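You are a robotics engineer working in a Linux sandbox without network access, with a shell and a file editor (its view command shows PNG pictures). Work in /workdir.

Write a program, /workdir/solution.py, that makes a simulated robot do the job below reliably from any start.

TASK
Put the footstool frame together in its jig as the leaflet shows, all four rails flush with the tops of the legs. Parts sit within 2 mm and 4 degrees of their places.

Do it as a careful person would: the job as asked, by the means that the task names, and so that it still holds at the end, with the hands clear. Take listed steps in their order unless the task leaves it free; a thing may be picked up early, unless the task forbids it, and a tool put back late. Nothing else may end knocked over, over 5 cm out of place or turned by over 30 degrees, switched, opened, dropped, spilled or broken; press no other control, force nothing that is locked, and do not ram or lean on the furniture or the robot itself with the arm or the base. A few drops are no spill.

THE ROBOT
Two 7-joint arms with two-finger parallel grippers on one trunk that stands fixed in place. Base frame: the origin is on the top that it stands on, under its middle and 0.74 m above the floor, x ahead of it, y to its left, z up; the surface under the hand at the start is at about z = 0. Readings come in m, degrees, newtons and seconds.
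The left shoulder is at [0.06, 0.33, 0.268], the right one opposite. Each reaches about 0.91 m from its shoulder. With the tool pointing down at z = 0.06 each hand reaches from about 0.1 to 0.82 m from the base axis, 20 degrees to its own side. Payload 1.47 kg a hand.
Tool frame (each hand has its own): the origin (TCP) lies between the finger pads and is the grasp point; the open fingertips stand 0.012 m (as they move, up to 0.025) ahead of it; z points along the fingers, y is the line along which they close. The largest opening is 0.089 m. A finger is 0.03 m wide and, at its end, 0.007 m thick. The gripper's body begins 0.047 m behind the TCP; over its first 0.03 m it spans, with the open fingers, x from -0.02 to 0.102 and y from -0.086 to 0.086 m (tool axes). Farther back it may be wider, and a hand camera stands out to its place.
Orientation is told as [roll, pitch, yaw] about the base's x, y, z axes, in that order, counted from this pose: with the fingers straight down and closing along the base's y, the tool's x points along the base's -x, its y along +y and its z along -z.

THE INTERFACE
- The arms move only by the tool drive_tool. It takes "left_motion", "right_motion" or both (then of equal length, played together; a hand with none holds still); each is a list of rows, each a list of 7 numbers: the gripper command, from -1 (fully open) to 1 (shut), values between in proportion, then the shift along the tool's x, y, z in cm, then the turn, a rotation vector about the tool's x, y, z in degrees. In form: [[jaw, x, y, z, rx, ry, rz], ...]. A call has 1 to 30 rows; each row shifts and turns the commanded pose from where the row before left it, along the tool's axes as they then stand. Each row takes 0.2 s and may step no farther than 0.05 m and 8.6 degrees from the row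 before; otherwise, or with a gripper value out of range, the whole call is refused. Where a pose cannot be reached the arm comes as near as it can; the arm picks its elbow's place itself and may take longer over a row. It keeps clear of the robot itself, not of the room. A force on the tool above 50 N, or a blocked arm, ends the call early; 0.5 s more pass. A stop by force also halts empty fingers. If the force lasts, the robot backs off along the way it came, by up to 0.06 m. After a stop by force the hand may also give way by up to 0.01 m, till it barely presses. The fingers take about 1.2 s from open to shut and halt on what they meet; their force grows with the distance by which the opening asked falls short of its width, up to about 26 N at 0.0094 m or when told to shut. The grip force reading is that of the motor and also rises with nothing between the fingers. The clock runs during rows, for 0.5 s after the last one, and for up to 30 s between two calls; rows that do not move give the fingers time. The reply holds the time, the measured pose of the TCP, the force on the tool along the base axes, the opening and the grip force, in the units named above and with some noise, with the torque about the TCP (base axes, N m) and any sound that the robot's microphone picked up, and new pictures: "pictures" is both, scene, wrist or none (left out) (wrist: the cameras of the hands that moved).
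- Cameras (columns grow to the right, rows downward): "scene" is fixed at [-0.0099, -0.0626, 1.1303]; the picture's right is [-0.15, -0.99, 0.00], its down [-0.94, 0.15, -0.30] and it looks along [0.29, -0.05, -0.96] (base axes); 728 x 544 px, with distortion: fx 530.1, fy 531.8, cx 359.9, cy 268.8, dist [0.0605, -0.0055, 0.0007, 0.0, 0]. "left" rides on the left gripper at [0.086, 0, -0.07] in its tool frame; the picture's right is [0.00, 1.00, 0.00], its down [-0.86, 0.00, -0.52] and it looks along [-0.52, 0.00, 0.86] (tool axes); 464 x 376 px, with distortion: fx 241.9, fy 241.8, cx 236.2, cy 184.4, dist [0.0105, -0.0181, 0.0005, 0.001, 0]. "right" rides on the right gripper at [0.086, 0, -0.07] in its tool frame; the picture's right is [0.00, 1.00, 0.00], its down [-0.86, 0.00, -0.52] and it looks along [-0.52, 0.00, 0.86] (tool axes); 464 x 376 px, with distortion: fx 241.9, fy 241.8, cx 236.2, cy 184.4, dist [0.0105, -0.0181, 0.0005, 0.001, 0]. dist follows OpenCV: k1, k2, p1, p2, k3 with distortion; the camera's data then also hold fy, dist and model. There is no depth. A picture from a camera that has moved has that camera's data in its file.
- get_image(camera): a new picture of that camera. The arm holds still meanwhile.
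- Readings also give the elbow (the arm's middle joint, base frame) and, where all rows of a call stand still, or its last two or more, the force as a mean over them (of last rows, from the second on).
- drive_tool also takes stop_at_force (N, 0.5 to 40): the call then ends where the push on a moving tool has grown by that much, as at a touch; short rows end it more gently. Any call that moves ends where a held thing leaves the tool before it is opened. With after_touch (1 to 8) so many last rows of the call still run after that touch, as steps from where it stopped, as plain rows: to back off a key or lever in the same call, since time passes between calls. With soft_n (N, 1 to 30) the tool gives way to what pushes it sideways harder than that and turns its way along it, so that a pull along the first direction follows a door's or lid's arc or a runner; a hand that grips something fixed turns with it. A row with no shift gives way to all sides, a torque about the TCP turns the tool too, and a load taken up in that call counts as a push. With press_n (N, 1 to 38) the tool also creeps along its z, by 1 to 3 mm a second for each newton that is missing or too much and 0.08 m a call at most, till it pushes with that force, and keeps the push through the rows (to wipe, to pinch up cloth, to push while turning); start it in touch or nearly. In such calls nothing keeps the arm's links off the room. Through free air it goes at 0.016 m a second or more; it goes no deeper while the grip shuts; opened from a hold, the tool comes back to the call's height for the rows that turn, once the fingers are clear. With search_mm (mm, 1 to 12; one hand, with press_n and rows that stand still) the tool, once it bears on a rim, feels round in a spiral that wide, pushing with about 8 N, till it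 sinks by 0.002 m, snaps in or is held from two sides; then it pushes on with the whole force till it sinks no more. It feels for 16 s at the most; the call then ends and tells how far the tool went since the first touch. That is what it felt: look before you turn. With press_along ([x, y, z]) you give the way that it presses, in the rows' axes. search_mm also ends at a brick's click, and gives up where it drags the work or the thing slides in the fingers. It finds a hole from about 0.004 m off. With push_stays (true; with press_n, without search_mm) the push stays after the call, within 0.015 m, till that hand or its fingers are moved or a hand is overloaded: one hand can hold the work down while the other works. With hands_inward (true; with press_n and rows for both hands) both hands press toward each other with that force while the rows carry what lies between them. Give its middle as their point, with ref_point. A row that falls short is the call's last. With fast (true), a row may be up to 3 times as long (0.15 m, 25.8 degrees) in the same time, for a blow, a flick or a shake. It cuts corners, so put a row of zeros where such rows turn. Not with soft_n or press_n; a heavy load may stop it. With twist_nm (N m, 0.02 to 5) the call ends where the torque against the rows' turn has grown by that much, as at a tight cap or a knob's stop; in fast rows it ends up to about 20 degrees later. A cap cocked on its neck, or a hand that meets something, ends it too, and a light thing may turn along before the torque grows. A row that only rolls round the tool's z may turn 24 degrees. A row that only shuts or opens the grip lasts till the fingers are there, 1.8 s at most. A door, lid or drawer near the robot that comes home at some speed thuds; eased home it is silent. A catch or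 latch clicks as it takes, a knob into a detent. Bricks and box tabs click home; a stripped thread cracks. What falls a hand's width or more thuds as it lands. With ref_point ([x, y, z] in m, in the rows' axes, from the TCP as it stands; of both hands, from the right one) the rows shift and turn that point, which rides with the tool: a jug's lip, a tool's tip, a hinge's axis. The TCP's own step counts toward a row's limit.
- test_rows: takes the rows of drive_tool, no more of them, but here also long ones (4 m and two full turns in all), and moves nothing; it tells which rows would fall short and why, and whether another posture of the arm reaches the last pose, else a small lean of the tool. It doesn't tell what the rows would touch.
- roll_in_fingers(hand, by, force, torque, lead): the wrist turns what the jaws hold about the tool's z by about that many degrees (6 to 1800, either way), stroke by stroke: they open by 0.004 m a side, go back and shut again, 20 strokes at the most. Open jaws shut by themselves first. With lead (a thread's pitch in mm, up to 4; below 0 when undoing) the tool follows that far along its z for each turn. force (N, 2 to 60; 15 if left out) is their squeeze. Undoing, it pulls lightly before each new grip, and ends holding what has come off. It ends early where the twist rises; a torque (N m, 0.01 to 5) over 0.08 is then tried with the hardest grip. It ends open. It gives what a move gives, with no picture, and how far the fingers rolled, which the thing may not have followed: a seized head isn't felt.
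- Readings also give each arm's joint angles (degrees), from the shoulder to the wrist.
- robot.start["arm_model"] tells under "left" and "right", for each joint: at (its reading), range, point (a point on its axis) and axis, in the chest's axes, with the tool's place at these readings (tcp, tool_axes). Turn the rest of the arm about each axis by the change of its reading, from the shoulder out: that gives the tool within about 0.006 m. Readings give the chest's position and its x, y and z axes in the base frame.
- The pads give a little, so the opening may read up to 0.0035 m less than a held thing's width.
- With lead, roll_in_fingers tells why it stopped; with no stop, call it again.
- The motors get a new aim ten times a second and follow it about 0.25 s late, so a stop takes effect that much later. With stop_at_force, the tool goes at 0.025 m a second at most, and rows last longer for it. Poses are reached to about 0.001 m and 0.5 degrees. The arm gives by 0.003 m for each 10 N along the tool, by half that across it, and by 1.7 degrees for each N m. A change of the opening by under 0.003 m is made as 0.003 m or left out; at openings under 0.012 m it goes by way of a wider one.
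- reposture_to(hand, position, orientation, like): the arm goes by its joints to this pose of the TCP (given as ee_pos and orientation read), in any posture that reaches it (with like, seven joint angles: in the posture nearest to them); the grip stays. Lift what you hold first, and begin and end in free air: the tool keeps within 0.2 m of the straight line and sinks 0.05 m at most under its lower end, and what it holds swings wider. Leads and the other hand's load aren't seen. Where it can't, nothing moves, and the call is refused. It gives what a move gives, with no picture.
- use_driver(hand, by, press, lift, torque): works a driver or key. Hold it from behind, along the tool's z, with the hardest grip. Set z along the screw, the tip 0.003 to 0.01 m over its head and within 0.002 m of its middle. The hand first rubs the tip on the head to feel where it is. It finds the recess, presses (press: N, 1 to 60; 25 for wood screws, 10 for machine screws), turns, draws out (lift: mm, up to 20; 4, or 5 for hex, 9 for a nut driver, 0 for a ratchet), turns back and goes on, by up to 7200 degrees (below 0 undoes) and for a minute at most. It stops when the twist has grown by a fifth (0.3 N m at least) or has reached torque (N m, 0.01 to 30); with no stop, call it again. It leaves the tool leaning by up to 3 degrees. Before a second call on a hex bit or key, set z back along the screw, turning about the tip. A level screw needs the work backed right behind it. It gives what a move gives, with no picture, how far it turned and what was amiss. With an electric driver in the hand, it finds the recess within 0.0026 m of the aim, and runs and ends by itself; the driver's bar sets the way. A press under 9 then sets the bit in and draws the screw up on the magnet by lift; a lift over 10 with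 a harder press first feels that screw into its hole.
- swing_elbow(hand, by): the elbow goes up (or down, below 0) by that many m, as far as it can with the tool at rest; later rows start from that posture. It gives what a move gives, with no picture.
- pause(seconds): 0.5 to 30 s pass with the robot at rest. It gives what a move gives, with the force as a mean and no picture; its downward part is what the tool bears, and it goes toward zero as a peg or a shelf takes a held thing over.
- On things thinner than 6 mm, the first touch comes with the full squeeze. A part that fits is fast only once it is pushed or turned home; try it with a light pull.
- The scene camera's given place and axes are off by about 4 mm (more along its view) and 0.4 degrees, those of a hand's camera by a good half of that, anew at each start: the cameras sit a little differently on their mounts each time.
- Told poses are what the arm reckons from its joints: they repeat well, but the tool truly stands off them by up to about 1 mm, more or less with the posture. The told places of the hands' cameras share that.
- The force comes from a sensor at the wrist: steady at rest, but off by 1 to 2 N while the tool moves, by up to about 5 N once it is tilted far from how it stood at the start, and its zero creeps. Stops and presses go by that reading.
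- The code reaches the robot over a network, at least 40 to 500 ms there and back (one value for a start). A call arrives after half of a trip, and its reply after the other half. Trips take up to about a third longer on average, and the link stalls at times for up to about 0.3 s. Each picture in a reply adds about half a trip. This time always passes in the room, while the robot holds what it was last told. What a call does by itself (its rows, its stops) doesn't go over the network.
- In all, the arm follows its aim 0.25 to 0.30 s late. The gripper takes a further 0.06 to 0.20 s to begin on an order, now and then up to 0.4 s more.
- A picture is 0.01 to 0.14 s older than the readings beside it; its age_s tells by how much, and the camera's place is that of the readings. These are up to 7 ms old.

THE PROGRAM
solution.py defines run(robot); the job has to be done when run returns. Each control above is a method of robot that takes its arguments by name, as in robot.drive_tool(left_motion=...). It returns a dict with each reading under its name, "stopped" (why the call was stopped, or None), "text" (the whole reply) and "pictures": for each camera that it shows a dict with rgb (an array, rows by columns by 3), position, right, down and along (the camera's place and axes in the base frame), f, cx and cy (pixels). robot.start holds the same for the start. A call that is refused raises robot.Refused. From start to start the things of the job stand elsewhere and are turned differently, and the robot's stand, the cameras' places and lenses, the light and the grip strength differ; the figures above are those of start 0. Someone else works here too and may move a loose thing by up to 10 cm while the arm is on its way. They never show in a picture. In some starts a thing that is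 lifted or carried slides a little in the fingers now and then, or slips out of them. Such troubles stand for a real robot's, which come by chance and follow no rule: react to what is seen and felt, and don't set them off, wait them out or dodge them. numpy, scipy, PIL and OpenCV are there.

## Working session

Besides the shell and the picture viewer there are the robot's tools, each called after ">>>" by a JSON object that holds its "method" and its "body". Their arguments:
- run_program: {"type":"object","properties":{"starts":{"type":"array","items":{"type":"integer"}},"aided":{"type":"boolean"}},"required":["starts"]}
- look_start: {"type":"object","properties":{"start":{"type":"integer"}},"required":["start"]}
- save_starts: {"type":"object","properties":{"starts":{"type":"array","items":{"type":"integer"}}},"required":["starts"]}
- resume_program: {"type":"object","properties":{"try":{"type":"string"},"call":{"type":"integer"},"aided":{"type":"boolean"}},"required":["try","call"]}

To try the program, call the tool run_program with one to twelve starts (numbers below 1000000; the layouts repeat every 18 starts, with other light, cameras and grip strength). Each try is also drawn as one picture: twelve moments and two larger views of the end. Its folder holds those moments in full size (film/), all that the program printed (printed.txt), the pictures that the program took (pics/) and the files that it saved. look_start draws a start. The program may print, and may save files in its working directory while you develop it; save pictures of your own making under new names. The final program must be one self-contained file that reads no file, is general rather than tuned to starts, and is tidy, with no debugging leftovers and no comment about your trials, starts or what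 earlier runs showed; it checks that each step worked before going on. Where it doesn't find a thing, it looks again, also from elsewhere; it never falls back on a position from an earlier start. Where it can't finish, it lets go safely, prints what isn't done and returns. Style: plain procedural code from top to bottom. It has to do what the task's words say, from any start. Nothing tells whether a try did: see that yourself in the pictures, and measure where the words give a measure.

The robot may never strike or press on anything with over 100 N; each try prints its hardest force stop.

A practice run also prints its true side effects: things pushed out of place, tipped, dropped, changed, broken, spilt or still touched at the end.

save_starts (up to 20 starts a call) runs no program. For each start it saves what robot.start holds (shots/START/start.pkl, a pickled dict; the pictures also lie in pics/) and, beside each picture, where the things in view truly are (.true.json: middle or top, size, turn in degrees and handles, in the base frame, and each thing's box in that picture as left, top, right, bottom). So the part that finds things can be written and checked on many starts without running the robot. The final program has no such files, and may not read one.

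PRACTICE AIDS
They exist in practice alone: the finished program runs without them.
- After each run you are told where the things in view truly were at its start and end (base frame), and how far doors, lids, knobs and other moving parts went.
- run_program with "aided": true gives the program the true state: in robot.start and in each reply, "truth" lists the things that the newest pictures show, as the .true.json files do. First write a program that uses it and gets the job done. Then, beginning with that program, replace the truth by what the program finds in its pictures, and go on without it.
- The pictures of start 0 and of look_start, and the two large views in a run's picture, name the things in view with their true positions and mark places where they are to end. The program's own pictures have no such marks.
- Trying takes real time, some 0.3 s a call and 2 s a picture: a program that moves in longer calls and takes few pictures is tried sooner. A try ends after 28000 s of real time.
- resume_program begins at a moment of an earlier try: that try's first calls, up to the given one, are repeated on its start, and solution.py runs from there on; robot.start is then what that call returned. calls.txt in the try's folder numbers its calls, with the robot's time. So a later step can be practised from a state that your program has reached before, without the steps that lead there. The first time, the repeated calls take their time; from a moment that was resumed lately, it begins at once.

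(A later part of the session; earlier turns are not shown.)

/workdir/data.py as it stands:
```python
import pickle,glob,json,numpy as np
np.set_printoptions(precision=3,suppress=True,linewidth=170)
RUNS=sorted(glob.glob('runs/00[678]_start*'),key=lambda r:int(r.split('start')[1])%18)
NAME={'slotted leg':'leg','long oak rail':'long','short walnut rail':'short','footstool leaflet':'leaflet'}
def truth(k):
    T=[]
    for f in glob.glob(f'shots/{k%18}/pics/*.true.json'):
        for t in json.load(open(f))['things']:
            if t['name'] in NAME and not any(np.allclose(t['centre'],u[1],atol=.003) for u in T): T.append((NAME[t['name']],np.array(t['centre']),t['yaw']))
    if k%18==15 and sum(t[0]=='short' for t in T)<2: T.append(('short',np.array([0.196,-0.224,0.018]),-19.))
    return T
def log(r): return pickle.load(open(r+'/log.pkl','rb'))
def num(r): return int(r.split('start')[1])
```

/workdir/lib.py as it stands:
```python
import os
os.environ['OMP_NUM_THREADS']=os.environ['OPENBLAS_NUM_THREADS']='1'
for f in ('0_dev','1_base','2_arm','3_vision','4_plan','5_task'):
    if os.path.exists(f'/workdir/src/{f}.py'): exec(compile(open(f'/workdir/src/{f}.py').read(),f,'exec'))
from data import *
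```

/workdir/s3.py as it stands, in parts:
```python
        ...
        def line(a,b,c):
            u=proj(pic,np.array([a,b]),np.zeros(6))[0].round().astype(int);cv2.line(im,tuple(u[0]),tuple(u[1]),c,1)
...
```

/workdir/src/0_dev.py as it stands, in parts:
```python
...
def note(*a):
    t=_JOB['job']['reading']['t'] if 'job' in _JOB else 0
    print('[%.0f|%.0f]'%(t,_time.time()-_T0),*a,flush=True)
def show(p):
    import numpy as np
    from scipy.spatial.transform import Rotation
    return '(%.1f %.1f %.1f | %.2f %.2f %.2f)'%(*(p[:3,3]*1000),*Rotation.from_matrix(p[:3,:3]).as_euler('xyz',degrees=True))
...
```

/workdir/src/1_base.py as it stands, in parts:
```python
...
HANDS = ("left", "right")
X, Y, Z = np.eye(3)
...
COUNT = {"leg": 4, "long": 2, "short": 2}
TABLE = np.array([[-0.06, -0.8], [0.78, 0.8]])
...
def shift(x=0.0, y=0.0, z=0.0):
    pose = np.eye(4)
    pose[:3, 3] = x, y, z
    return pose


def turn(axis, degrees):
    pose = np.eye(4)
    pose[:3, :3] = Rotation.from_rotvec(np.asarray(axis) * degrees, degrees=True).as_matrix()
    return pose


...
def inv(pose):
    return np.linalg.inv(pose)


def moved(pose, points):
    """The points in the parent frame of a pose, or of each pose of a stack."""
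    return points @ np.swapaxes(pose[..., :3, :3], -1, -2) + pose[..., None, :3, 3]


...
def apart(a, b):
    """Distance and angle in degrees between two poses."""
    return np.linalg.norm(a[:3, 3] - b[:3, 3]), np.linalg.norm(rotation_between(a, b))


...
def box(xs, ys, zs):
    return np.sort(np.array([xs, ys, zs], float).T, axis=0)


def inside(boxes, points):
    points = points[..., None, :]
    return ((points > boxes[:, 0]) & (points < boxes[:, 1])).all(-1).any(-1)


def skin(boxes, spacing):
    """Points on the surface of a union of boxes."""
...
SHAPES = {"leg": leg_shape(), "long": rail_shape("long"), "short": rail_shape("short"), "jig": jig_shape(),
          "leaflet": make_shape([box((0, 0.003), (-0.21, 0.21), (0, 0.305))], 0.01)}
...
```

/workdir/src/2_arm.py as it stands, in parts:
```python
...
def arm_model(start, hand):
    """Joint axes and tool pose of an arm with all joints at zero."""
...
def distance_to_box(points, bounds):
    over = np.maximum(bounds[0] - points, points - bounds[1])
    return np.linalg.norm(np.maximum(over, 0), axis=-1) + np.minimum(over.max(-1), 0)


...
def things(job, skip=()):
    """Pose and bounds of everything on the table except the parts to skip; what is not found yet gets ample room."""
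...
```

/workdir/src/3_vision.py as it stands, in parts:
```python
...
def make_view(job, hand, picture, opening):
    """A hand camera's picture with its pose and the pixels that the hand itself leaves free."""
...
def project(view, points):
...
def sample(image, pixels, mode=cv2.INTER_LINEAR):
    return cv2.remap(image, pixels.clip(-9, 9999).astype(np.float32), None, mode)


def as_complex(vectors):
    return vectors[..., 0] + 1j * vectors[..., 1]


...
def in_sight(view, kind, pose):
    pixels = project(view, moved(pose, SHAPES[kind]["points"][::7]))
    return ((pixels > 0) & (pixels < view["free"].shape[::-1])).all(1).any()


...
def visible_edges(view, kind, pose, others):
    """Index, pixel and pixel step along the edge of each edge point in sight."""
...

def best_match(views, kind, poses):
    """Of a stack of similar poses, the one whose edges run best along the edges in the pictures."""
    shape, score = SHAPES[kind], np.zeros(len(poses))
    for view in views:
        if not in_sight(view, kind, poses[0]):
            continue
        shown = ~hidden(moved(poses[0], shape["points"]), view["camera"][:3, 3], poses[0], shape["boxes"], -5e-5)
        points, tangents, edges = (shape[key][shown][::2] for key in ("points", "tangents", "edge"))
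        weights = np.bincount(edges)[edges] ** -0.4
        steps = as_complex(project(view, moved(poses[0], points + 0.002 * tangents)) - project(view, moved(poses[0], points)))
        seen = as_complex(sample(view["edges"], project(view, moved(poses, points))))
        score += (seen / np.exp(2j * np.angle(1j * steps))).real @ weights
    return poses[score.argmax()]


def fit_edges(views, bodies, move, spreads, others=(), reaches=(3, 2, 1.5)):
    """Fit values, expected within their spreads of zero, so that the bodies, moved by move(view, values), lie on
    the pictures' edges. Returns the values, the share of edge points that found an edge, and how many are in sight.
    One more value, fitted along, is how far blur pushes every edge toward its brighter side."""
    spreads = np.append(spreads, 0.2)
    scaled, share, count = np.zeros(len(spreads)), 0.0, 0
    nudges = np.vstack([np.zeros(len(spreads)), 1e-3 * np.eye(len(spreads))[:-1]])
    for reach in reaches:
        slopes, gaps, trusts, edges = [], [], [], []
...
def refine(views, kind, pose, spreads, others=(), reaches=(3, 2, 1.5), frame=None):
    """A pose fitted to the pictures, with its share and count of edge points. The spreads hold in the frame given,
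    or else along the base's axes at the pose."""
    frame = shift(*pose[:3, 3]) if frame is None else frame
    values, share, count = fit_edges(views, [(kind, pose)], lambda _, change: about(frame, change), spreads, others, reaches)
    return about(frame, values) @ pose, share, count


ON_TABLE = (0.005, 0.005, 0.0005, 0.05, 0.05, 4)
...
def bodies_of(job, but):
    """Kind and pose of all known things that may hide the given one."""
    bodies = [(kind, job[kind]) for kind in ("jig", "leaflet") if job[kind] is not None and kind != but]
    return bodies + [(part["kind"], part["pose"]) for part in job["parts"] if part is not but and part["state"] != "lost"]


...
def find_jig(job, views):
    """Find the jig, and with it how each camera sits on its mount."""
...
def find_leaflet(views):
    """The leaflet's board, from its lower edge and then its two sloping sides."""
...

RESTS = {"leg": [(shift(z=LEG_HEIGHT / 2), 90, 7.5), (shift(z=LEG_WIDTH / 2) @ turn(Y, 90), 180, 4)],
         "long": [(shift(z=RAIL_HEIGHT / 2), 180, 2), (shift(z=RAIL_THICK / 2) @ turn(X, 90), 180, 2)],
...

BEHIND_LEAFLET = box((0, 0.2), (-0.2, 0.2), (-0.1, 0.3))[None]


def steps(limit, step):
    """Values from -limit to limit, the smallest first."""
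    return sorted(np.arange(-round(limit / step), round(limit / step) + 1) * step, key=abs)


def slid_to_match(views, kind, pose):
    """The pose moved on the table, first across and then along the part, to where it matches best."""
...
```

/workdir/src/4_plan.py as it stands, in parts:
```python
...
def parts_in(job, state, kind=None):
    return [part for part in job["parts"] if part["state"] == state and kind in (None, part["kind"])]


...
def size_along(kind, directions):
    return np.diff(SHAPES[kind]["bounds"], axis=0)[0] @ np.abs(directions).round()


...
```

```bash
cd /workdir && cat > f1.py <<'EOF'
exec(open('lib.py').read())
import sys,time
def straight_edges(view):
    """The straight edges of a picture, each as the rays from the camera through its two ends."""
    found, lens = [], view["lens"]
    for tones, gain in zip(np.moveaxis(view["tones"], 2, 0), (90, 250, 250)):
        lines = cv2.createLineSegmentDetector().detect(np.uint8(np.clip(128 + gain * (tones - np.median(tones)), 0, 255)))[0]
        found += [] if lines is None else list(lines.reshape(-1, 2, 2))
    ends = np.array(found).reshape(-1, 2, 2)
    ends = ends[(np.linalg.norm(ends[:, 1] - ends[:, 0], axis=1) > 18)]
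    ends = ends[sample(view["free"], ends.mean(1)[None], cv2.INTER_NEAREST)[0] > 0]
    matrix = np.array([[lens["f"], 0, lens["cx"]], [0, lens["fy"], lens["cy"]], [0, 0, 1]])
    flat = cv2.undistortPoints(ends.reshape(-1, 1, 2), matrix, np.array(lens["dist"])).reshape(-1, 2, 2)
    return np.dstack([flat, np.ones((len(flat), 2))]) @ view["camera"][:3, :3].T

def agreement(view, points, tangents):
    """How well the picture's edges run along the tangents at the points, from -1 to 1."""
    pixels = project(view, points)
    steps = as_complex(project(view, points + 0.002 * tangents) - pixels) + 1e-9
    return -(as_complex(sample(view["edges"], pixels)) * (np.abs(steps) / steps) ** 2).real

def lines_in_space(views, others):
    """Ends of the straight edges above the table that the views agree on and that belong to nothing known."""
    rays, lines = [straight_edges(view) for view in views], []
    for (a, b) in itertools.combinations(range(len(views)), 2):
        eyes = [views[k]["camera"][:3, 3] for k in (a, b)]
        normals = [np.cross(rays[k][:, 0], rays[k][:, 1]) for k in (a, b)]
        normals = [n / np.linalg.norm(n, axis=1, keepdims=True) for n in normals]
        depths_a = (normals[1] @ (eyes[1] - eyes[0]))[None, :, None] / np.einsum("iek,jk->ije", rays[a], normals[1])
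        depths_b = (normals[0] @ (eyes[0] - eyes[1]))[:, None, None] / np.einsum("jek,ik->ije", rays[b], normals[0])
        ends = np.concatenate([eyes[0] + depths_a[..., None] * rays[a][:, None], eyes[1] + depths_b[..., None] * rays[b][None]], 2)
        ends = ends[(np.abs(normals[0] @ normals[1].T) < 0.97) & ((ends > [*TABLE[0], -0.005]) & (ends < [*TABLE[1], 0.26])).all((2, 3))]
        along = np.einsum("nek,nk->ne", ends, ends[:, 1] - ends[:, 0])
        order = along.argsort(1)
        ends = np.take_along_axis(ends, order[..., None], 1)[order[:, 0] // 2 != order[:, 1] // 2]
        shared, whole = (np.linalg.norm(ends[:, i] - ends[:, j], axis=1) for i, j in ((1, 2), (0, 3)))
        lines.append(ends[(shared > 0.035) & (shared > 0.4 * whole) & (whole < 0.3) & (ends[..., 2].max(1) > 0.006)][:, [0, 3]])
    lines = np.concatenate(lines);n0=len(lines)
    points = np.linspace(lines[:, 0], lines[:, 1], 12, axis=1)[:, 1:-1]
    for kind, pose in others:
        points = points[(distance_to_box(moved(inv(pose), points), SHAPES[kind]["bounds"]) < 0.004).mean(1) < 0.5]
    points = points[:32000]
    way = points[:, -1] - points[:, 0]
    length = np.linalg.norm(way, axis=1)
    tangents = way[:, None] / length[:, None, None]
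    seen = np.array([agreement(view, points, tangents).mean(1) for view in views])
    score = np.sort(seen,0)[-7:-2].mean(0) * length ** 0.25
    found=[]
    while len(found) < 60 and score.max() > 0:
        k = score.argmax()
        found.append((points[k].mean(0), tangents[k, 0],score[k],length[k]))
        offsets = points - points[k].mean(0)
        aside = np.linalg.norm(np.cross(offsets, tangents[k, 0]), axis=2)
        score[(aside.max(1) < 0.005) & (np.linalg.norm(offsets.mean(1), axis=1) < 0.1)] = 0
    print('lines',n0,len(points),[len(r) for r in rays])
    return found
def scene(name):
    E=pickle.load(open(f'tmp/scene_{name}.pkl','rb'));job=E[-1]['job']
    views=[make_view(job,e['hand'],e['picture'],e['opening']) for e in E]
    return job,views
def draw(views,lines=(),bodies=(),out='tmp/a.png',ks=None,cols=4,s=1):
    ims=[]
    for v in (views if ks is None else [views[k] for k in ks]):
        im=cv2.resize(np.ascontiguousarray(v['lens']['rgb'][...,::-1]),None,fx=s,fy=s,interpolation=cv2.INTER_CUBIC)
        for i,(m,d,sc,l) in enumerate(lines):
            p=(project(v,np.array([m-d*l/2,m+d*l/2])).clip(-3000,3000)*s).astype(int);cv2.line(im,tuple(p[0]),tuple(p[1]),(0,255,0) if i<10 else (0,0,255),1)
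        for kind,pose in bodies:
            idx,px,_=visible_edges(v,kind,pose,[])
            for q in px: cv2.circle(im,(int((q.real+.5)*s),int((q.imag+.5)*s)),0,{'leg':(255,255,0),'long':(0,255,0),'short':(0,255,255)}.get(kind,(255,0,255)),-1)
        ims.append(im)
    while len(ims)%cols: ims.append(ims[0]*0)
    cv2.imwrite(out,np.vstack([np.hstack(ims[i:i+cols]) for i in range(0,len(ims),cols)]))
if __name__=='__main__':
    job,views=scene(sys.argv[1]);job['parts']=parts_in(job,'seated');t0=time.time()
    L=lines_in_space(views,bodies_of(job,None));print(time.time()-t0)
    for m,d,sc,l in L[:40]: print(m,d,round(sc,2),round(l,3))
    draw(views[:12],L[:25])
EOF
python f1.py 012_start1_4
```

```text
lines 12260 8788 [120, 181, 170, 193, 208, 164, 89, 144, 140, 156, 148, 161]
1.155646562576294
[ 0.492 -0.008  0.01 ] [-0.068  0.993  0.098] 0.51 0.235
[ 0.49  -0.012  0.022] [ 0.089 -0.986 -0.139] 0.48 0.239
[ 0.491 -0.015  0.02 ] [-0.068  0.992  0.107] 0.47 0.229
[0.45  0.026 0.03 ] [-0.005  1.     0.002] 0.45 0.201
[ 0.49  -0.014  0.025] [ 0.093 -0.982 -0.162] 0.43 0.237
[0.45  0.002 0.035] [ 0.001  1.    -0.011] 0.42 0.237
[0.209 0.    0.038] [ 0.001 -1.     0.006] 0.42 0.236
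[0.209 0.001 0.033] [ 0.   -1.    0.01] 0.39 0.237
[0.208 0.003 0.072] [ 0.    -1.    -0.002] 0.38 0.219
[0.414 0.    0.03 ] [-0.016  0.999  0.05 ] 0.37 0.134
[0.436 0.008 0.053] [-0.022 -0.999  0.036] 0.37 0.127
[0.21  0.001 0.031] [-0.002  1.     0.011] 0.37 0.241
[ 0.432 -0.011  0.031] [-0.012 -1.     0.013] 0.37 0.117
[ 0.301 -0.252  0.024] [0.575 0.812 0.101] 0.37 0.176
[ 0.431 -0.017  0.033] [-0.045 -0.996  0.078] 0.37 0.114
[0.455 0.006 0.02 ] [-0.     1.     0.004] 0.37 0.141
[ 0.504 -0.071  0.027] [-0.078  0.99   0.118] 0.36 0.083
[ 0.494 -0.007  0.016] [ 0.058 -0.994 -0.092] 0.36 0.195
[ 0.245 -0.008  0.087] [-0.016 -1.    -0.02 ] 0.36 0.096
[ 0.413 -0.005  0.104] [ 0.009  1.    -0.023] 0.35 0.145
[ 0.444 -0.013  0.093] [ 0.002  1.    -0.001] 0.35 0.209
[ 0.303 -0.253  0.019] [0.57  0.814 0.114] 0.35 0.178
[ 0.448 -0.002  0.042] [ 0.002  1.    -0.007] 0.35 0.159
[0.446 0.007 0.034] [ 0.061  0.993 -0.103] 0.34 0.139
[ 0.488 -0.02   0.043] [ 0.075 -0.994 -0.079] 0.34 0.15
[ 0.254 -0.004  0.105] [-0.003 -1.     0.011] 0.34 0.095
[0.403 0.02  0.121] [-0.011  1.     0.004] 0.34 0.102
[ 0.487 -0.022  0.052] [ 0.081 -0.989 -0.122] 0.34 0.155
[ 0.414 -0.004  0.104] [-0.015  1.     0.025] 0.34 0.142
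[ 0.427 -0.001  0.119] [-0.012 -1.     0.017] 0.34 0.15
[ 0.304 -0.258  0.012] [-0.599 -0.798 -0.058] 0.34 0.171
[0.431 0.007 0.061] [ 0.001 -1.    -0.005] 0.33 0.124
[0.449 0.003 0.046] [0.    1.    0.001] 0.33 0.232
[0.208 0.004 0.077] [ 0.001 -1.    -0.012] 0.33 0.214
[ 0.27  -0.016  0.03 ] [-0.006 -1.     0.027] 0.33 0.159
[0.244 0.011 0.154] [-0.001 -1.     0.006] 0.33 0.107
[0.264 0.004 0.056] [ 0.014  0.998 -0.068] 0.33 0.111
[0.504 0.073 0.041] [0.128 0.969 0.21 ] 0.33 0.068
[0.256 0.003 0.115] [-0.001  1.    -0.006] 0.33 0.155
[ 0.338 -0.102  0.121] [ 1.    -0.006  0.002] 0.33 0.077
```

```bash
cd /workdir && python - <<'EOF'
s=open('f1.py').read()
s=s.replace('''def straight_edges(view):''','''def unexplained(view, others):
    """The view without the edges of the known things."""
    known = np.zeros_like(view["free"])
    for kind, pose in others:
        if kind == "leaflet":
            corners = project(view, moved(pose, SHAPES[kind]["points"]))
            cv2.fillConvexPoly(known, cv2.convexHull(corners.clip(-2000, 2000).astype(np.int32)), 1)
        _, pixels, steps = visible_edges(view, kind, pose, [body for body in others if body[1] is not pose])
        ends = np.stack([pixels - 0.6 * steps, pixels + 0.6 * steps], 1)
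        cv2.polylines(known, np.dstack([ends.real, ends.imag]).round().astype(np.int32), False, 1)
    free = view["free"] * (1 - cv2.dilate(known, np.ones((5, 5))))
    return dict(view, free=free, edges=view["edges"] * free[..., None])

def straight_edges(view):''')
s=s.replace('''    ends = ends[sample(view["free"], ends.mean(1)[None], cv2.INTER_NEAREST)[0] > 0]
''','''    ends = ends[sample(view["free"], np.linspace(ends[:, 0], ends[:, 1], 9), cv2.INTER_NEAREST).mean(0) > 0.5]
''')
s=s.replace("L=lines_in_space(views,bodies_of(job,None))","views=[unexplained(v,bodies_of(job,None)) for v in views];L=lines_in_space(views,bodies_of(job,None))")
open('f1.py','w').write(s)
EOF
python f1.py 012_start1_4 | head -32
```

```text
lines 1350 1309 [90, 77, 61, 92, 75, 82, 58, 45, 55, 78, 29, 70]
0.5897266864776611
[ 0.432 -0.011  0.031] [-0.012 -1.     0.013] 0.37 0.117
[ 0.3   -0.254  0.023] [0.58  0.81  0.089] 0.36 0.172
[ 0.301 -0.255  0.019] [0.567 0.814 0.123] 0.34 0.173
[ 0.304 -0.257  0.013] [-0.603 -0.796 -0.051] 0.34 0.17
[ 0.296 -0.264  0.015] [0.576 0.813 0.089] 0.32 0.149
[ 0.268 -0.237  0.026] [-0.571 -0.812 -0.116] 0.3 0.107
[ 0.27  -0.236  0.024] [-0.591 -0.804 -0.072] 0.3 0.102
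[0.084 0.271 0.011] [0.943 0.329 0.047] 0.29 0.05
[0.419 0.011 0.053] [ 0.015 -0.999 -0.046] 0.29 0.101
[ 0.306 -0.252  0.011] [0.592 0.806 0.017] 0.29 0.152
[ 0.27  -0.238  0.02 ] [-0.573 -0.812 -0.113] 0.28 0.105
[0.098 0.279 0.005] [-0.792 -0.609  0.038] 0.28 0.045
[0.096 0.279 0.003] [-0.717 -0.666  0.208] 0.28 0.043
[0.106 0.288 0.006] [ 0.567  0.793 -0.223] 0.27 0.041
[0.09  0.274 0.01 ] [-0.879 -0.442  0.177] 0.27 0.051
[0.073 0.267 0.011] [ 0.952  0.259 -0.165] 0.27 0.046
[0.092 0.274 0.008] [-0.841 -0.519 -0.156] 0.26 0.057
[ 0.281 -0.217  0.026] [-0.589 -0.788 -0.178] 0.26 0.086
[ 0.113 -0.364  0.01 ] [0.516 0.856 0.009] 0.26 0.044
[0.11  0.29  0.011] [ 0.605  0.789 -0.103] 0.25 0.04
[ 0.26  -0.244  0.016] [-0.584 -0.81  -0.054] 0.25 0.08
[0.079 0.268 0.011] [-0.878 -0.346  0.33 ] 0.24 0.058
[ 0.259 -0.243  0.018] [-0.555 -0.823 -0.123] 0.24 0.082
[0.109 0.371 0.007] [-0.63   0.776  0.001] 0.24 0.044
[0.102 0.282 0.008] [-0.739 -0.623 -0.258] 0.24 0.066
[0.121 0.341 0.002] [ 0.058 -0.982 -0.18 ] 0.24 0.044
[0.121 0.325 0.003] [ 0.015  0.978 -0.209] 0.24 0.043
[0.081 0.268 0.005] [-0.944 -0.327 -0.041] 0.24 0.051
[0.116 0.357 0.006] [-0.468  0.884  0.008] 0.23 0.048
[ 0.118 -0.357  0.011] [0.475 0.856 0.205] 0.23 0.063
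```

View /workdir/tmp/a.png

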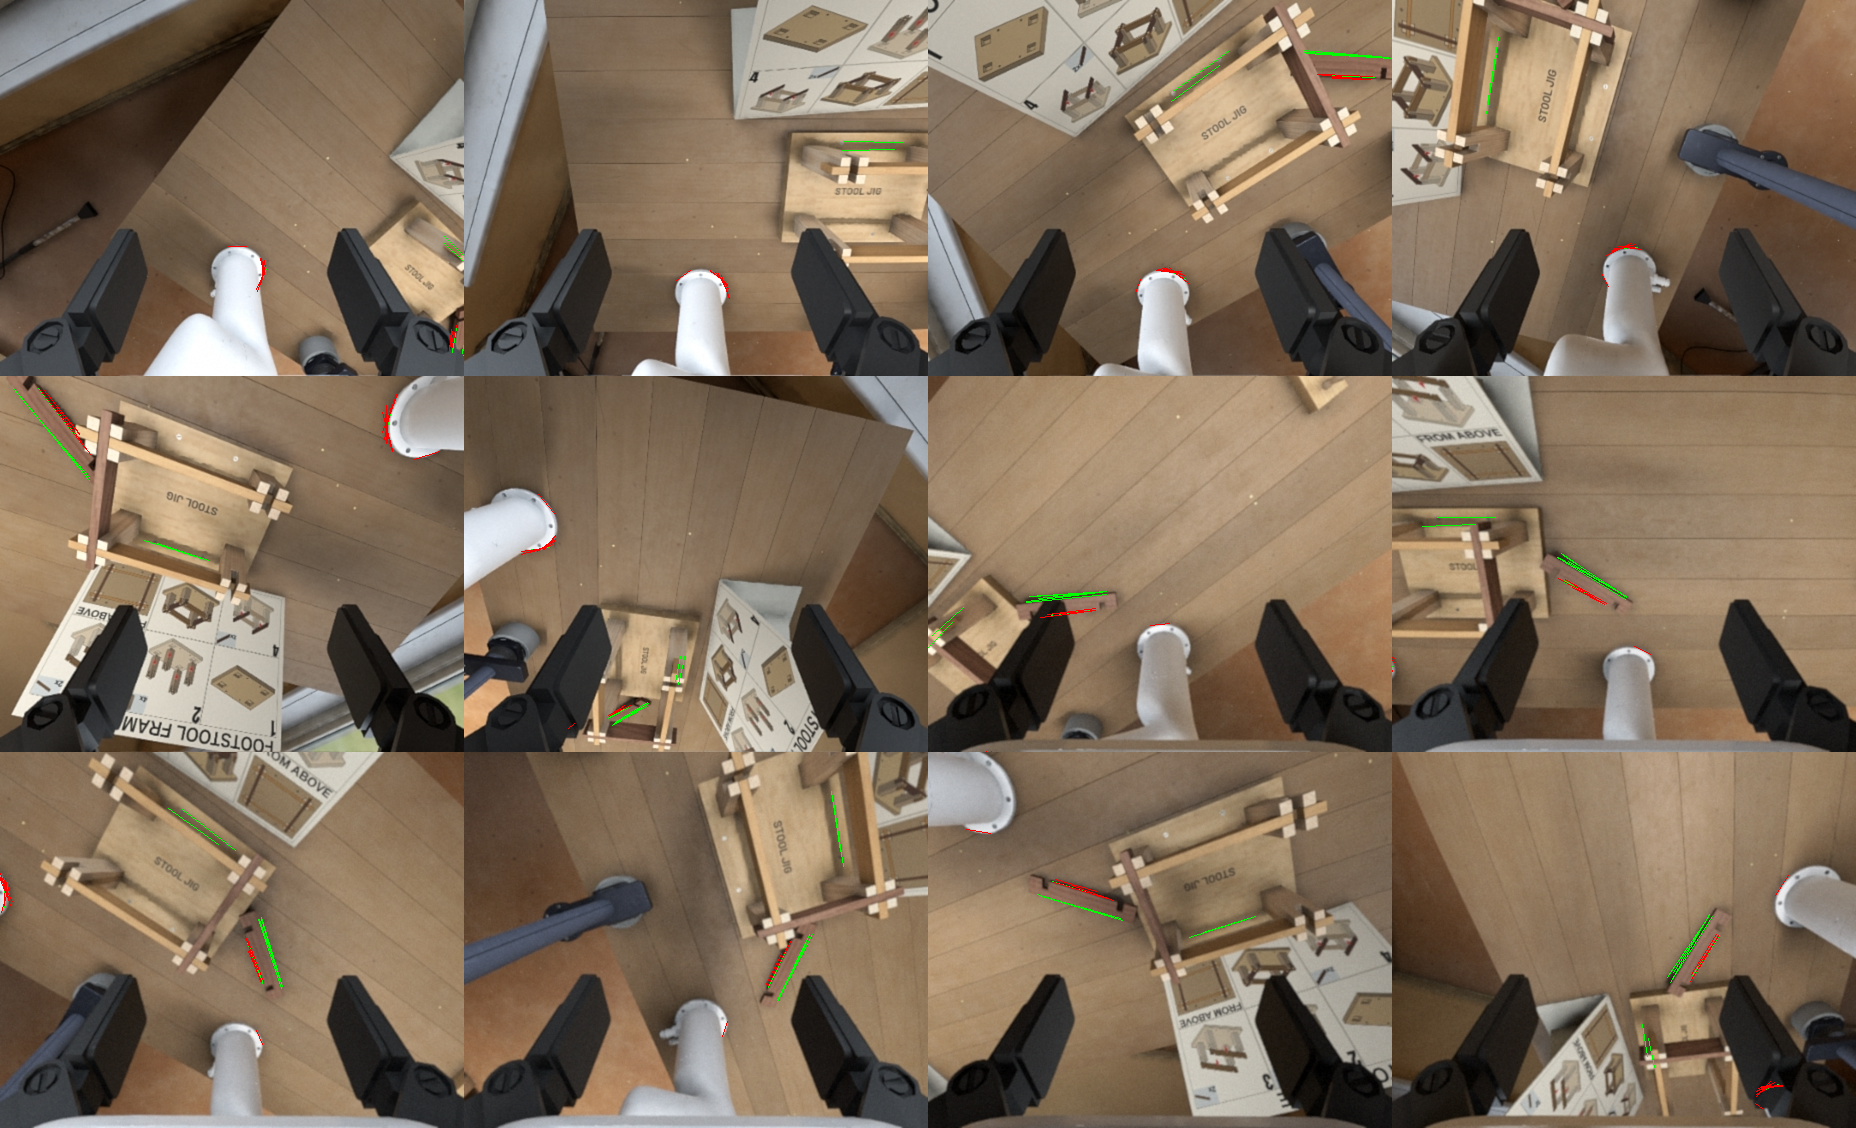

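```bash
cd /workdir && cat > tmp/new_finder.py <<'EOF'
def unexplained(view, bodies):
    """The view without the edges of the known things."""
    known = np.zeros_like(view["free"])
    for kind, pose in bodies:
        if kind == "leaflet":
            corners = project(view, moved(pose, SHAPES[kind]["points"]))
            cv2.fillConvexPoly(known, cv2.convexHull(corners.clip(-2000, 2000).astype(np.int32)), 1)
        _, pixels, along = visible_edges(view, kind, pose, [body for body in bodies if body[1] is not pose])
        ends = np.stack([pixels - 0.6 * along, pixels + 0.6 * along], 1)
        cv2.polylines(known, np.dstack([ends.real, ends.imag]).round().astype(np.int32), False, 1)
    free = view["free"] * (1 - cv2.dilate(known, np.ones((5, 5))))
    return dict(view, free=free, edges=view["edges"] * free[..., None])


def straight_edges(view):
    """The straight edges of a picture, each as the rays from the camera through its two ends."""
    found, lens = [np.array([[[0, 0], [99, 0]]], np.float32)], view["lens"]
    for tones, gain in zip(np.moveaxis(view["tones"], 2, 0), (90, 250, 250)):
        lines = cv2.createLineSegmentDetector().detect(np.uint8(np.clip(128 + gain * (tones - np.median(tones)), 0, 255)))[0]
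        found += [] if lines is None else [lines.reshape(-1, 2, 2)]
    ends = np.concatenate(found)
    free = sample(view["free"], np.linspace(ends[:, 0], ends[:, 1], 9), cv2.INTER_NEAREST).mean(0)
    matrix = np.array([[lens["f"], 0, lens["cx"]], [0, lens["fy"], lens["cy"]], [0, 0, 1]])
    flat = cv2.undistortPoints(ends.reshape(-1, 1, 2), matrix, np.array(lens["dist"])).reshape(-1, 2, 2)
    rays = np.dstack([flat, np.ones((len(flat), 2))]) @ view["camera"][:3, :3].T
    return rays[(free > 0.5) & (np.linalg.norm(ends[:, 1] - ends[:, 0], axis=1) > 16)]


def crossed_edges(eyes, rays):
    """Ends of the lines over the table that a straight edge of one picture and one of another may both show."""
    planes = [np.cross(ends[:, 0], ends[:, 1]) for ends in rays]
    planes = [normals / np.linalg.norm(normals, axis=1, keepdims=True) for normals in planes]
    hits = [eyes[a] + rays[a][:, None] * ((planes[b] @ (eyes[b] - eyes[a]))[:, None]
                                          / (np.einsum("iek,jk->ije", rays[a], planes[b]) + 1e-12))[..., None]
            for a, b in ((0, 1), (1, 0))]
    ends = np.concatenate([hits[0], np.swapaxes(hits[1], 0, 1)], 2)
    over_table = ((ends > [*TABLE[0], -0.005]) & (ends < [*TABLE[1], 0.26])).all((2, 3)) & (ends[..., 2].max(2) > 0.006)
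    ends = ends[over_table & (np.abs(planes[0] @ planes[1].T) < 0.97)]
    order = np.einsum("nek,nk->ne", ends, ends[:, 1] - ends[:, 0]).argsort(1)
    ends = np.take_along_axis(ends, order[..., None], 1)[order[:, 0] // 2 != order[:, 1] // 2]
    shared, whole = (np.linalg.norm(ends[:, a] - ends[:, b], axis=1) for a, b in ((1, 2), (0, 3)))
    return ends[(shared > 0.03) & (shared > 0.4 * whole) & (whole > 0.06) & (whole < 0.3)][:, [0, 3]]


def lines_in_space(views, count):
    """Frames with x along the straight edges over the table on which the views agree best."""
    edges = [(view["camera"][:3, 3], straight_edges(view)) for view in views]
    ends = np.concatenate([crossed_edges(*zip(a, b)) for a, b in itertools.combinations(edges, 2)])[:32000]
    if len(ends) == 0:
        return
    points, lengths = np.linspace(ends[:, 0], ends[:, 1], 10, axis=1), np.linalg.norm(ends[:, 1] - ends[:, 0], axis=1)
    along = (ends[:, 1] - ends[:, 0]) / lengths[:, None]
    seen = np.sort([agreement(view, points, along[:, None]).mean(1) for view in views], axis=0)
    scores = seen[-6:-1].mean(0) * lengths ** 0.25
    for _ in range(count):
        best = scores.argmax()
        frame = shift(*ends[best].mean(0))
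        frame[:3, :3] = Rotation.align_vectors(along[[best]], X[None])[0].as_matrix()
        local = moved(inv(frame), ends)
        scores[(np.linalg.norm(local[..., 1:], axis=2).max(1) < 0.009) & (np.abs(local[..., 0].mean(1)) < 0.1)] = -1
        yield frame


LENGTHWISE = {"leg": (turn(Y, 90), turn(Y, -90)), "long": (np.eye(4), turn(X, 180)), "short": (np.eye(4), turn(X, 180))}


def fits_in(kind, poses, bodies):
    """Which poses keep a part over the table and out of the known things."""
    cloud = moved(poses, skin(SHAPES[kind]["bounds"][None] + [[0.004], [-0.004]], 0.02))
    free = cloud[..., 2].min(-1) > -0.001
    for other, at in bodies:
        boxes = BEHIND_LEAFLET if other == "leaflet" else SHAPES[other]["boxes"]
        free &= inside(boxes, moved(inv(at), cloud)).mean(-1) < 0.04
    return free


def part_on_line(views, kind, line, bodies):
    """The pose of a part with one of its long edges on a line that matches the views best, and its score."""
    lying = LENGTHWISE[kind]
    _, wide, high = size_along(kind, lying[0][:3, :3].T) / 2
    rolls = np.array([line @ turn(X, roll) @ shift(0, side * wide, high) for roll in range(0, 360, 10)
                      for side in ((1,) if kind == "leg" else (1, -1))])
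    scores = np.max([match_scores(views, kind, rolls @ way, 5) for way in lying], axis=0)
    scores[moved(rolls @ lying[0], SHAPES[kind]["points"][::5])[..., 2].min(1) < -0.02] = -1
    poses = np.array([roll @ shift(slide) @ way for roll in rolls[np.argsort(-scores)[:2]] for way in lying
                      for slide in steps(0.075, 0.003)])
    scores = match_scores(views, kind, poses, 3) * fits_in(kind, poses, bodies)
    return scores.max(), kind, poses[scores.argmax()]


def settled(views, kind, pose, bodies):
    """A guess at a part's pose fitted to the views, and how well it then shows. If it nearly rests on the table,
    it is taken to do so."""
    pose = refine(views, kind, pose, (0.004, 0.004, 0.004, 4, 4, 4), bodies, (4, 3, 2))[0]
    lying = LENGTHWISE[kind]
    pose = best_match(views, kind, np.array([pose @ inv(lying[0]) @ shift(slide) @ way for way in lying for slide in steps(0.021, 0.0015)]))
    pose, share, count = refine(views, kind, pose, (0.002, 0.002, 0.002, 2, 2, 2), bodies)
    up = np.eye(3)[np.abs(pose[2, :3]).argmax()]
    up *= np.sign(pose[2, :3] @ up)
    level = shift(*pose[:2, 3], size_along(kind, up) / 2)
    level[:3, :3] = Rotation.align_vectors(Z[None], (pose[:3, :3] @ up)[None])[0].as_matrix() @ pose[:3, :3]
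    if np.linalg.norm(moved(level, SHAPES[kind]["points"]) - moved(pose, SHAPES[kind]["points"]), axis=1).max() < 0.004:
        level, level_share, _ = refine(views, kind, level, ON_TABLE, bodies)
        if level_share > share - 0.04:
            pose, share = level, level_share
    return share * count / (count + 40), kind, pose


def find_parts(job, views):
    """Add the missing parts to the job's, however they stand, lie or lean."""
    while True:
        missing = [kind for kind in COUNT if sum(part["kind"] == kind for part in job["parts"]) < COUNT[kind]]
        known, bodies = len(job["parts"]), bodies_of(job, None)
        if not missing:
            return
        rest = [unexplained(view, bodies) for view in views]
        guesses = [part_on_line(rest, kind, line, bodies) for line in lines_in_space(rest, 20) for kind in missing]
        fits, tried = [], []
        for score, kind, pose in sorted(guesses, key=lambda guess: -guess[0]):
            if len(fits) < 10 and score > 0 and not any(other == kind and apart(at, pose)[0] < 0.005 for other, at in tried):
                tried.append((kind, pose))
                fits.append(settled(views, kind, pose, bodies))
                note('   guess', kind, round(score, 1), show(pose), '->', show(fits[-1][2]), round(fits[-1][0], 2))  # dev
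        fits.sort(key=lambda fit: -fit[0])
        for share, kind, pose in fits:
            if share > max(0.5, fits[0][0] - 0.15) and sum(part["kind"] == kind for part in job["parts"]) < COUNT[kind] \
                    and fits_in(kind, pose, bodies_of(job, None)):
                job["parts"].append({"kind": kind, "pose": pose, "state": "loose"})
                note('found', kind, show(pose), round(share, 2))  # dev
        if len(job["parts"]) == known:
            return
EOF
python - <<'EOF'
s=open('/workdir/src/3_vision.py').read()
open('/workdir/tmp/old_finder.py','w').write(s[s.index('RESTS = {'):])
a=s.index('def best_match(');b=s.index('def fit_edges(')
s=s[:a]+'''def agreement(view, points, tangents):
    """How well the picture's edges run along the tangents at the points, from -1 to 1."""
    pixels = project(view, points)
    along = as_complex(project(view, points + 0.002 * tangents) - pixels) + 1e-9
    return -(as_complex(sample(view["edges"], pixels)) * (np.abs(along) / along) ** 2).real


def match_scores(views, kind, poses, stride=2):
    """For each of a stack of poses near one another, how well the edges that face the cameras match the pictures."""
    points, tangents, outwards, edges = (SHAPES[kind][key][::stride] for key in ("points", "tangents", "outwards", "edge"))
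    weights, scores = np.bincount(edges)[edges] ** -0.4, np.zeros(len(poses))
    for view in views:
        if in_sight(view, kind, poses[0]):
            facing = (outwards * (moved(inv(poses), view["camera"][None, :3, 3]) - points)).max(2) > 0
            scores += (facing * agreement(view, moved(poses, points), tangents @ np.swapaxes(poses[:, :3, :3], 1, 2))) @ weights
    return scores


def best_match(views, kind, poses):
    return poses[match_scores(views, kind, poses).argmax()]


'''+s[b:]
s=s[:s.index('RESTS = {')]+'''BEHIND_LEAFLET = box((0, 0.2), (-0.2, 0.2), (-0.1, 0.3))[None]


def steps(limit, step):
    """Values from -limit to limit, the smallest first."""
    return sorted(np.arange(-round(limit / step), round(limit / step) + 1) * step, key=abs)


'''+open('/workdir/tmp/new_finder.py').read()
open('/workdir/src/3_vision.py','w').write(s)
s=open('/workdir/f1.py').read()
s="exec(open('lib.py').read())\nimport sys,time\n"+s[s.index('def scene('):s.index("if __name__")]+'''if __name__=='__main__':
  for name in sys.argv[1:]:
    job,views=scene(name);job['parts']=parts_in(job,'seated');t0=time.time();print(name,len(views))
    find_parts(job,views[:12]);print('%.0fs'%(time.time()-t0),len(job['parts']))
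    draw(views[:12],bodies=[(p['kind'],p['pose']) for p in parts_in(job,'loose')])
'''
open('/workdir/f1.py','w').write(s)
EOF
python f1.py 012_start1_4 012_start2_2
```

```text
012_start1_4 12
[0|3]    guess short 86.0 (285.0 -242.4 19.4 | 95.95 -7.66 55.67) -> (285.8 -242.2 18.6 | 94.13 -6.35 54.91) 0.74
[0|3]    guess short 75.4 (286.9 -244.6 12.8 | 97.24 -5.34 54.72) -> (285.8 -242.3 18.6 | 94.13 -6.38 54.92) 0.73
[0|3]    guess short 18.7 (124.0 -257.6 46.1 | 24.57 -15.30 90.52) -> (121.1 -261.3 35.4 | 26.10 -9.87 90.47) 0.19
[0|3]    guess short 16.6 (130.2 305.9 15.8 | 109.22 -4.92 17.92) -> (131.7 307.2 14.2 | 109.56 -4.15 18.60) 0.09
[0|3]    guess short 15.9 (129.4 -323.5 33.8 | 4.98 -8.10 63.53) -> (129.1 -319.0 32.6 | 6.85 -8.69 64.66) 0.16
[0|3]    guess short 14.7 (28.9 239.3 41.6 | -28.83 -10.18 -153.31) -> (31.6 240.0 41.5 | 154.80 -10.48 -151.23) 0.12
[0|3]    guess short 12.6 (355.4 597.6 21.2 | 30.13 5.02 2.86) -> (382.5 597.2 27.5 | -140.72 -0.04 -0.12) 0.24
[0|4]    guess short 12.2 (148.5 -299.5 53.6 | -10.10 -18.92 55.86) -> (142.7 -302.3 49.7 | -4.26 -19.70 55.00) 0.13
[0|4]    guess short 10.6 (136.3 -369.4 40.4 | 106.47 15.89 118.61) -> (131.7 -358.3 33.9 | 105.01 18.17 115.32) 0.11
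[0|4]    guess short 9.6 (132.4 -316.3 24.8 | 94.93 11.47 152.71) -> (112.4 -307.6 21.1 | -83.48 13.88 154.71) 0.12
[0|4] found short (285.8 -242.2 18.6 | 94.13 -6.35 54.91) 0.74
3s 8
012_start2_2 12
[0|8]    guess leg 112.6 (90.8 80.1 74.7 | -0.25 -0.35 49.90) -> (90.3 80.4 75.4 | -0.01 -0.01 49.52) 0.81
[0|8]    guess leg 92.8 (455.5 192.9 76.6 | -0.47 0.10 179.53) -> (454.4 194.1 75.4 | 0.01 0.01 177.26) 0.74
[0|8]    guess leg 88.1 (149.7 -73.6 74.0 | 0.09 -0.18 39.82) -> (150.0 -75.7 75.1 | 0.01 0.00 45.20) 0.86
[0|8]    guess long 77.4 (333.3 -351.0 5.1 | 90.01 0.28 3.41) -> (333.9 -350.7 5.8 | 90.00 -0.02 3.44) 0.78
[0|8]    guess leg 75.8 (393.2 -389.0 32.8 | -90.05 -0.03 -141.35) -> (394.1 -389.4 32.4 | -89.99 -0.05 -141.58) 0.87
[0|8]    guess long 61.8 (339.6 -426.6 3.5 | 89.96 0.71 -5.85) -> (339.3 -424.9 5.7 | 90.00 -0.01 -4.98) 0.75
[0|8]    guess short 58.0 (303.3 -352.9 5.7 | -90.00 0.03 3.30) -> (304.1 -352.5 5.8 | -90.00 -0.01 3.45) 0.65
[0|9]    guess short 52.6 (309.7 -423.6 3.9 | -90.04 0.71 -5.85) -> (309.3 -422.3 5.6 | -90.00 -0.01 -4.92) 0.67
[0|9]    guess long 38.8 (297.3 -353.3 5.7 | 90.00 0.03 3.30) -> (295.8 -353.0 5.8 | 90.00 -0.01 3.42) 0.46
[0|9]    guess long 33.4 (370.2 -347.3 4.8 | -96.78 -0.35 -176.96) -> (372.2 -348.4 5.9 | 90.00 0.01 -176.59) 0.47
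[0|9] found leg (394.1 -389.4 32.4 | -89.99 -0.05 -141.58) 0.87
[0|9] found leg (150.0 -75.7 75.1 | 0.01 0.00 45.20) 0.86
[0|9] found leg (90.3 80.4 75.4 | -0.01 -0.01 49.52) 0.81
[0|9] found long (333.9 -350.7 5.8 | 90.00 -0.02 3.44) 0.78
[0|9] found long (339.3 -424.9 5.7 | 90.00 -0.01 -4.98) 0.75
[0|9] found leg (454.4 194.1 75.4 | 0.01 0.01 177.26) 0.74
[0|11]    guess short 18.6 (108.6 344.0 17.6 | 116.58 5.86 96.59) -> (105.1 345.7 15.0 | 117.62 5.23 97.12) 0.19
[0|11]    guess short 18.3 (100.2 228.0 28.5 | -27.55 -8.39 -112.17) -> (99.4 231.4 30.3 | 149.16 -5.87 -111.64) 0.17
[0|11]    guess short 18.1 (144.1 323.2 24.2 | 118.75 -4.71 29.62) -> (143.2 324.7 18.4 | 122.48 -6.95 28.21) 0.11
[0|11]    guess short 17.1 (109.0 -352.7 25.2 | -134.26 8.30 -119.76) -> (102.5 -361.2 28.4 | -141.59 6.89 -122.25) 0.18
[0|11]    guess short 16.9 (74.2 280.8 17.1 | -103.99 -2.25 -138.96) -> (64.7 275.4 15.3 | -106.47 -3.03 -137.27) 0.16
[0|11]    guess short 16.0 (118.7 -387.7 35.5 | -62.13 15.48 98.30) -> (115.0 -367.2 32.9 | 121.13 17.81 103.04) 0.16
[0|11]    guess short 15.3 (64.8 245.5 32.2 | 117.34 12.87 59.29) -> (62.0 245.8 30.9 | 120.73 13.91 59.70) 0.14
[0|12]    guess short 14.1 (32.0 254.8 38.0 | 114.62 15.20 33.67) -> (46.9 268.6 31.7 | 114.82 18.43 35.27) 0.15
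[0|12]    guess short 14.0 (97.6 266.6 20.0 | -41.28 5.10 -131.41) -> (91.9 258.9 19.9 | -39.30 2.23 -127.29) 0.14
[0|12]    guess short 13.0 (77.9 -256.8 26.9 | 121.37 -10.62 120.93) -> (82.6 -265.6 25.3 | 125.70 -8.44 119.99) 0.19
8s 6
```

```bash
cd /workdir && python - <<'EOF'
s=open('src/3_vision.py').read()
a=s.index('def lines_in_space(');b=s.index('LENGTHWISE =')
s=s[:a]+'''def lines_in_space(job, views, count):
    """Frames with x along the straight edges over the table on which the views agree best."""
    edges = [(view["camera"][:3, 3], straight_edges(view)) for view in views]
    ends = np.concatenate([crossed_edges(*zip(a, b)) for a, b in itertools.combinations(edges, 2)])
    for arm in job["arms"].values():
        ends = ends[np.linalg.norm(ends.mean(1)[:, :2] - arm["points"][0, :2], axis=1) > 0.08][:32000]
    if len(ends) == 0:
        return
    points, lengths = np.linspace(ends[:, 0], ends[:, 1], 10, axis=1), np.linalg.norm(ends[:, 1] - ends[:, 0], axis=1)
    along = (ends[:, 1] - ends[:, 0]) / lengths[:, None]
    seen = sum(agreement(view, points, along[:, None]).mean(1) for view in views)
    shown = sum(sample(view["free"], project(view, points), cv2.INTER_NEAREST).mean(1) for view in views)
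    scores = seen / (shown + 3) * lengths ** 0.25
    for _ in range(count):
        best = scores.argmax()
        frame = shift(*ends[best].mean(0))
        frame[:3, :3] = Rotation.align_vectors(along[[best]], X[None])[0].as_matrix()
        local = moved(inv(frame), ends)
        scores[(np.linalg.norm(local[..., 1:], axis=2).max(1) < 0.009) & (np.abs(local[..., 0].mean(1)) < 0.1)] = -1
        yield frame


'''+s[b:]
a=s.index('        guesses = [part_on_line');b=s.index('        fits.sort(')
s=s[:a]+'''        guesses = [[part_on_line(rest, kind, line, bodies) for kind in missing] for line in lines_in_space(job, rest, 24)]
        fits, tried = [], []
        for rivals in sorted(guesses, key=lambda rivals: -max(guess[0] for guess in rivals)):
            best, _, place = max(rivals, key=lambda guess: guess[0])
            if len(tried) < 9 and best > 0 and all(apart(place, other)[0] > 0.005 for other in tried):
                tried.append(place)
                for score, kind, pose in rivals:
                    if score > 0.55 * best:
                        fits.append(settled(views, kind, pose, bodies))
                        note('   guess', kind, round(score, 1), show(pose), '->', show(fits[-1][2]), round(fits[-1][0], 2))  # dev
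'''+s[b:]
open('src/3_vision.py','w').write(s)
s=open('f1.py').read()
s=s.replace("    return job,views","    return job,views",1)
open('f1.py','w').write(s)
EOF
cat > v4.py <<'EOF'
exec(open('lib.py').read())
import sys,time
D=[];G=[]
def note(*a):
    if a[0]=='found': D.append(a[-1])
    if a[0]=='   guess': G.append(a)
for r in [RUNS[int(a)] for a in sys.argv[1:]]:
    st=pickle.load(open(f'shots/{num(r)%18}/start.pkl','rb'))
    job={'camera_error':{h:np.eye(4) for h in HANDS},'jig':None,'leaflet':None,'parts':[],'arms':{h:arm_model(st,h) for h in HANDS}}
    L=log(r);views=[make_view(job,h,p,op) for i,(h,p,t,op) in enumerate(L) if i%7<6]
    T=truth(num(r));t0=time.time()
    find_jig(job,views);t1=time.time()
    job['leaflet']=lf=find_leaflet(views);t2=time.time()
    tl=[t for t in T if t[0]=='leaflet'][0]
    s=f'{r[-8:]} lf '+('None' if lf is None else '%.0f'%np.linalg.norm(((lf@turn(Y,-30)@shift(0.093))[:2,3]-tl[1][:2])*1000))
    D.clear();find_parts(job,views)
    for kind in COUNT:
        s+=' |'+kind
        for i,q in enumerate(job['parts']):
            if q['kind']!=kind: continue
            p=q['pose'];d=min((np.linalg.norm(c-p[:3,3]),k,i) for i,(k,c,y) in enumerate(T))
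            good=d[0]<0.004 and d[1]==kind and (p[2,2]>0.9999 or p[2,3]<0.01)
            s+=f' {D[i]:.2f}'+('' if good else f'[{d[1]}{d[0]*1000:.0f} {show(p)}]')
    print(s,'' if len(job['parts'])==8 else 'MISSING','%.0fs'%(time.time()-t2),flush=True)
EOF
python f1.py 012_start2_2 | grep -v guess; (timeout 540 python v4.py 0 1 2 3 4 5 6 7 8 > tmp/a.txt 2>&1 &  timeout 540 python v4.py 9 10 11 12 13 14 15 16 17 > tmp/b.txt 2>&1; wait); cat tmp/a.txt tmp/b.txt
```

```text
012_start2_2 12
[0|6] found leg (394.1 -389.4 32.4 | -89.99 -0.05 -141.58) 0.87
[0|6] found leg (150.0 -75.7 75.1 | 0.01 0.00 45.20) 0.86
[0|6] found leg (90.3 80.4 75.4 | -0.01 -0.01 49.52) 0.81
[0|6] found long (333.9 -350.7 5.8 | 90.00 -0.02 3.44) 0.78
[0|6] found long (339.3 -424.9 5.7 | -90.00 0.01 175.02) 0.75
[0|6] found leg (454.4 194.1 75.4 | 0.01 0.01 177.26) 0.74
[0|8] found short (365.8 -487.7 5.5 | -90.00 0.01 -175.05) 0.85
[0|8] found short (353.6 -642.0 18.0 | 0.00 0.01 137.12) 0.85
8s 8
start108 lf 3 |leg 0.76 0.75 0.72 0.72 |long 0.89 0.88 |short 0.87 0.83  15s
6_start1 lf 3 |leg 0.79 0.77 0.75 0.79 |long 0.89 0.88 |short 0.86 0.79  15s
start110 lf 5 |leg 0.72 0.68 0.68 |long 0.84 0.81 |short 0.84 MISSING 20s
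start111 lf 2 |leg 0.84 0.81[leg175 (106.4 178.4 76.3 | -0.00 0.00 34.42)] 0.79 0.81 |long 0.80 0.79 |short 0.79 0.75  15s
start112 lf 4 |leg 0.88 0.85 0.85 0.82 |long 0.88 0.81 |short 0.87 0.88  13s
start113 lf 3 |leg 0.87 0.84 0.83 0.86 |long 0.85 0.83 |short 0.85 0.58[short6 (160.0 -551.3 17.9 | 20.31 0.83 97.12)]  15s
start114 lf 3 |leg 0.84 0.81 0.84 0.84 |long 0.82 0.79 |short 0.85 0.87  13s
start115 lf 3 |leg 0.84 0.83 0.82 0.79 |long 0.84 0.83 |short 0.81 0.79  12s
start116 lf 3 |leg 0.80 0.77 0.76 0.74 |long 0.85 0.84 |short 0.79 0.87  17s
start117 lf 3 |leg 0.74 0.69 0.67[leg133 (181.8 77.8 75.2 | 0.01 0.00 22.47)] 0.61 |long 0.82 0.78 |short 0.78 0.62  17s
start118 lf 3 |leg 0.85 0.84 0.88 0.84 |long 0.87 0.83 |short 0.79 0.83  13s
start119 lf 4 |leg 0.79 0.78 0.77 0.80 |long 0.85 0.84 |short 0.88 0.55[short8 (165.9 -605.9 20.5 | -22.94 -0.55 -66.11)]  14s
start120 lf 4 |leg 0.83 0.81 |long 0.90 0.89 |short 0.85 0.83 MISSING 15s
start121 lf 3 |leg 0.86 0.85 0.83 0.77 |long 0.91 0.90 |short 0.85 0.86  13s
start122 lf 4 |leg 0.81 0.78 0.80 0.79 |long 0.91 0.90 |short 0.88 0.82  16s
start123 lf 3 |leg 0.86 0.84 0.83 0.78 |long 0.90 0.90 |short 0.81 0.84  18s
start124 lf 2 |leg 0.88 0.83 0.83 0.86 |long 0.86 0.82 |short 0.78 0.77  13s
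start125 lf 2 |leg 0.85 0.84 0.86 0.83 |long 0.87 0.86 |short 0.85 0.79  12s
```

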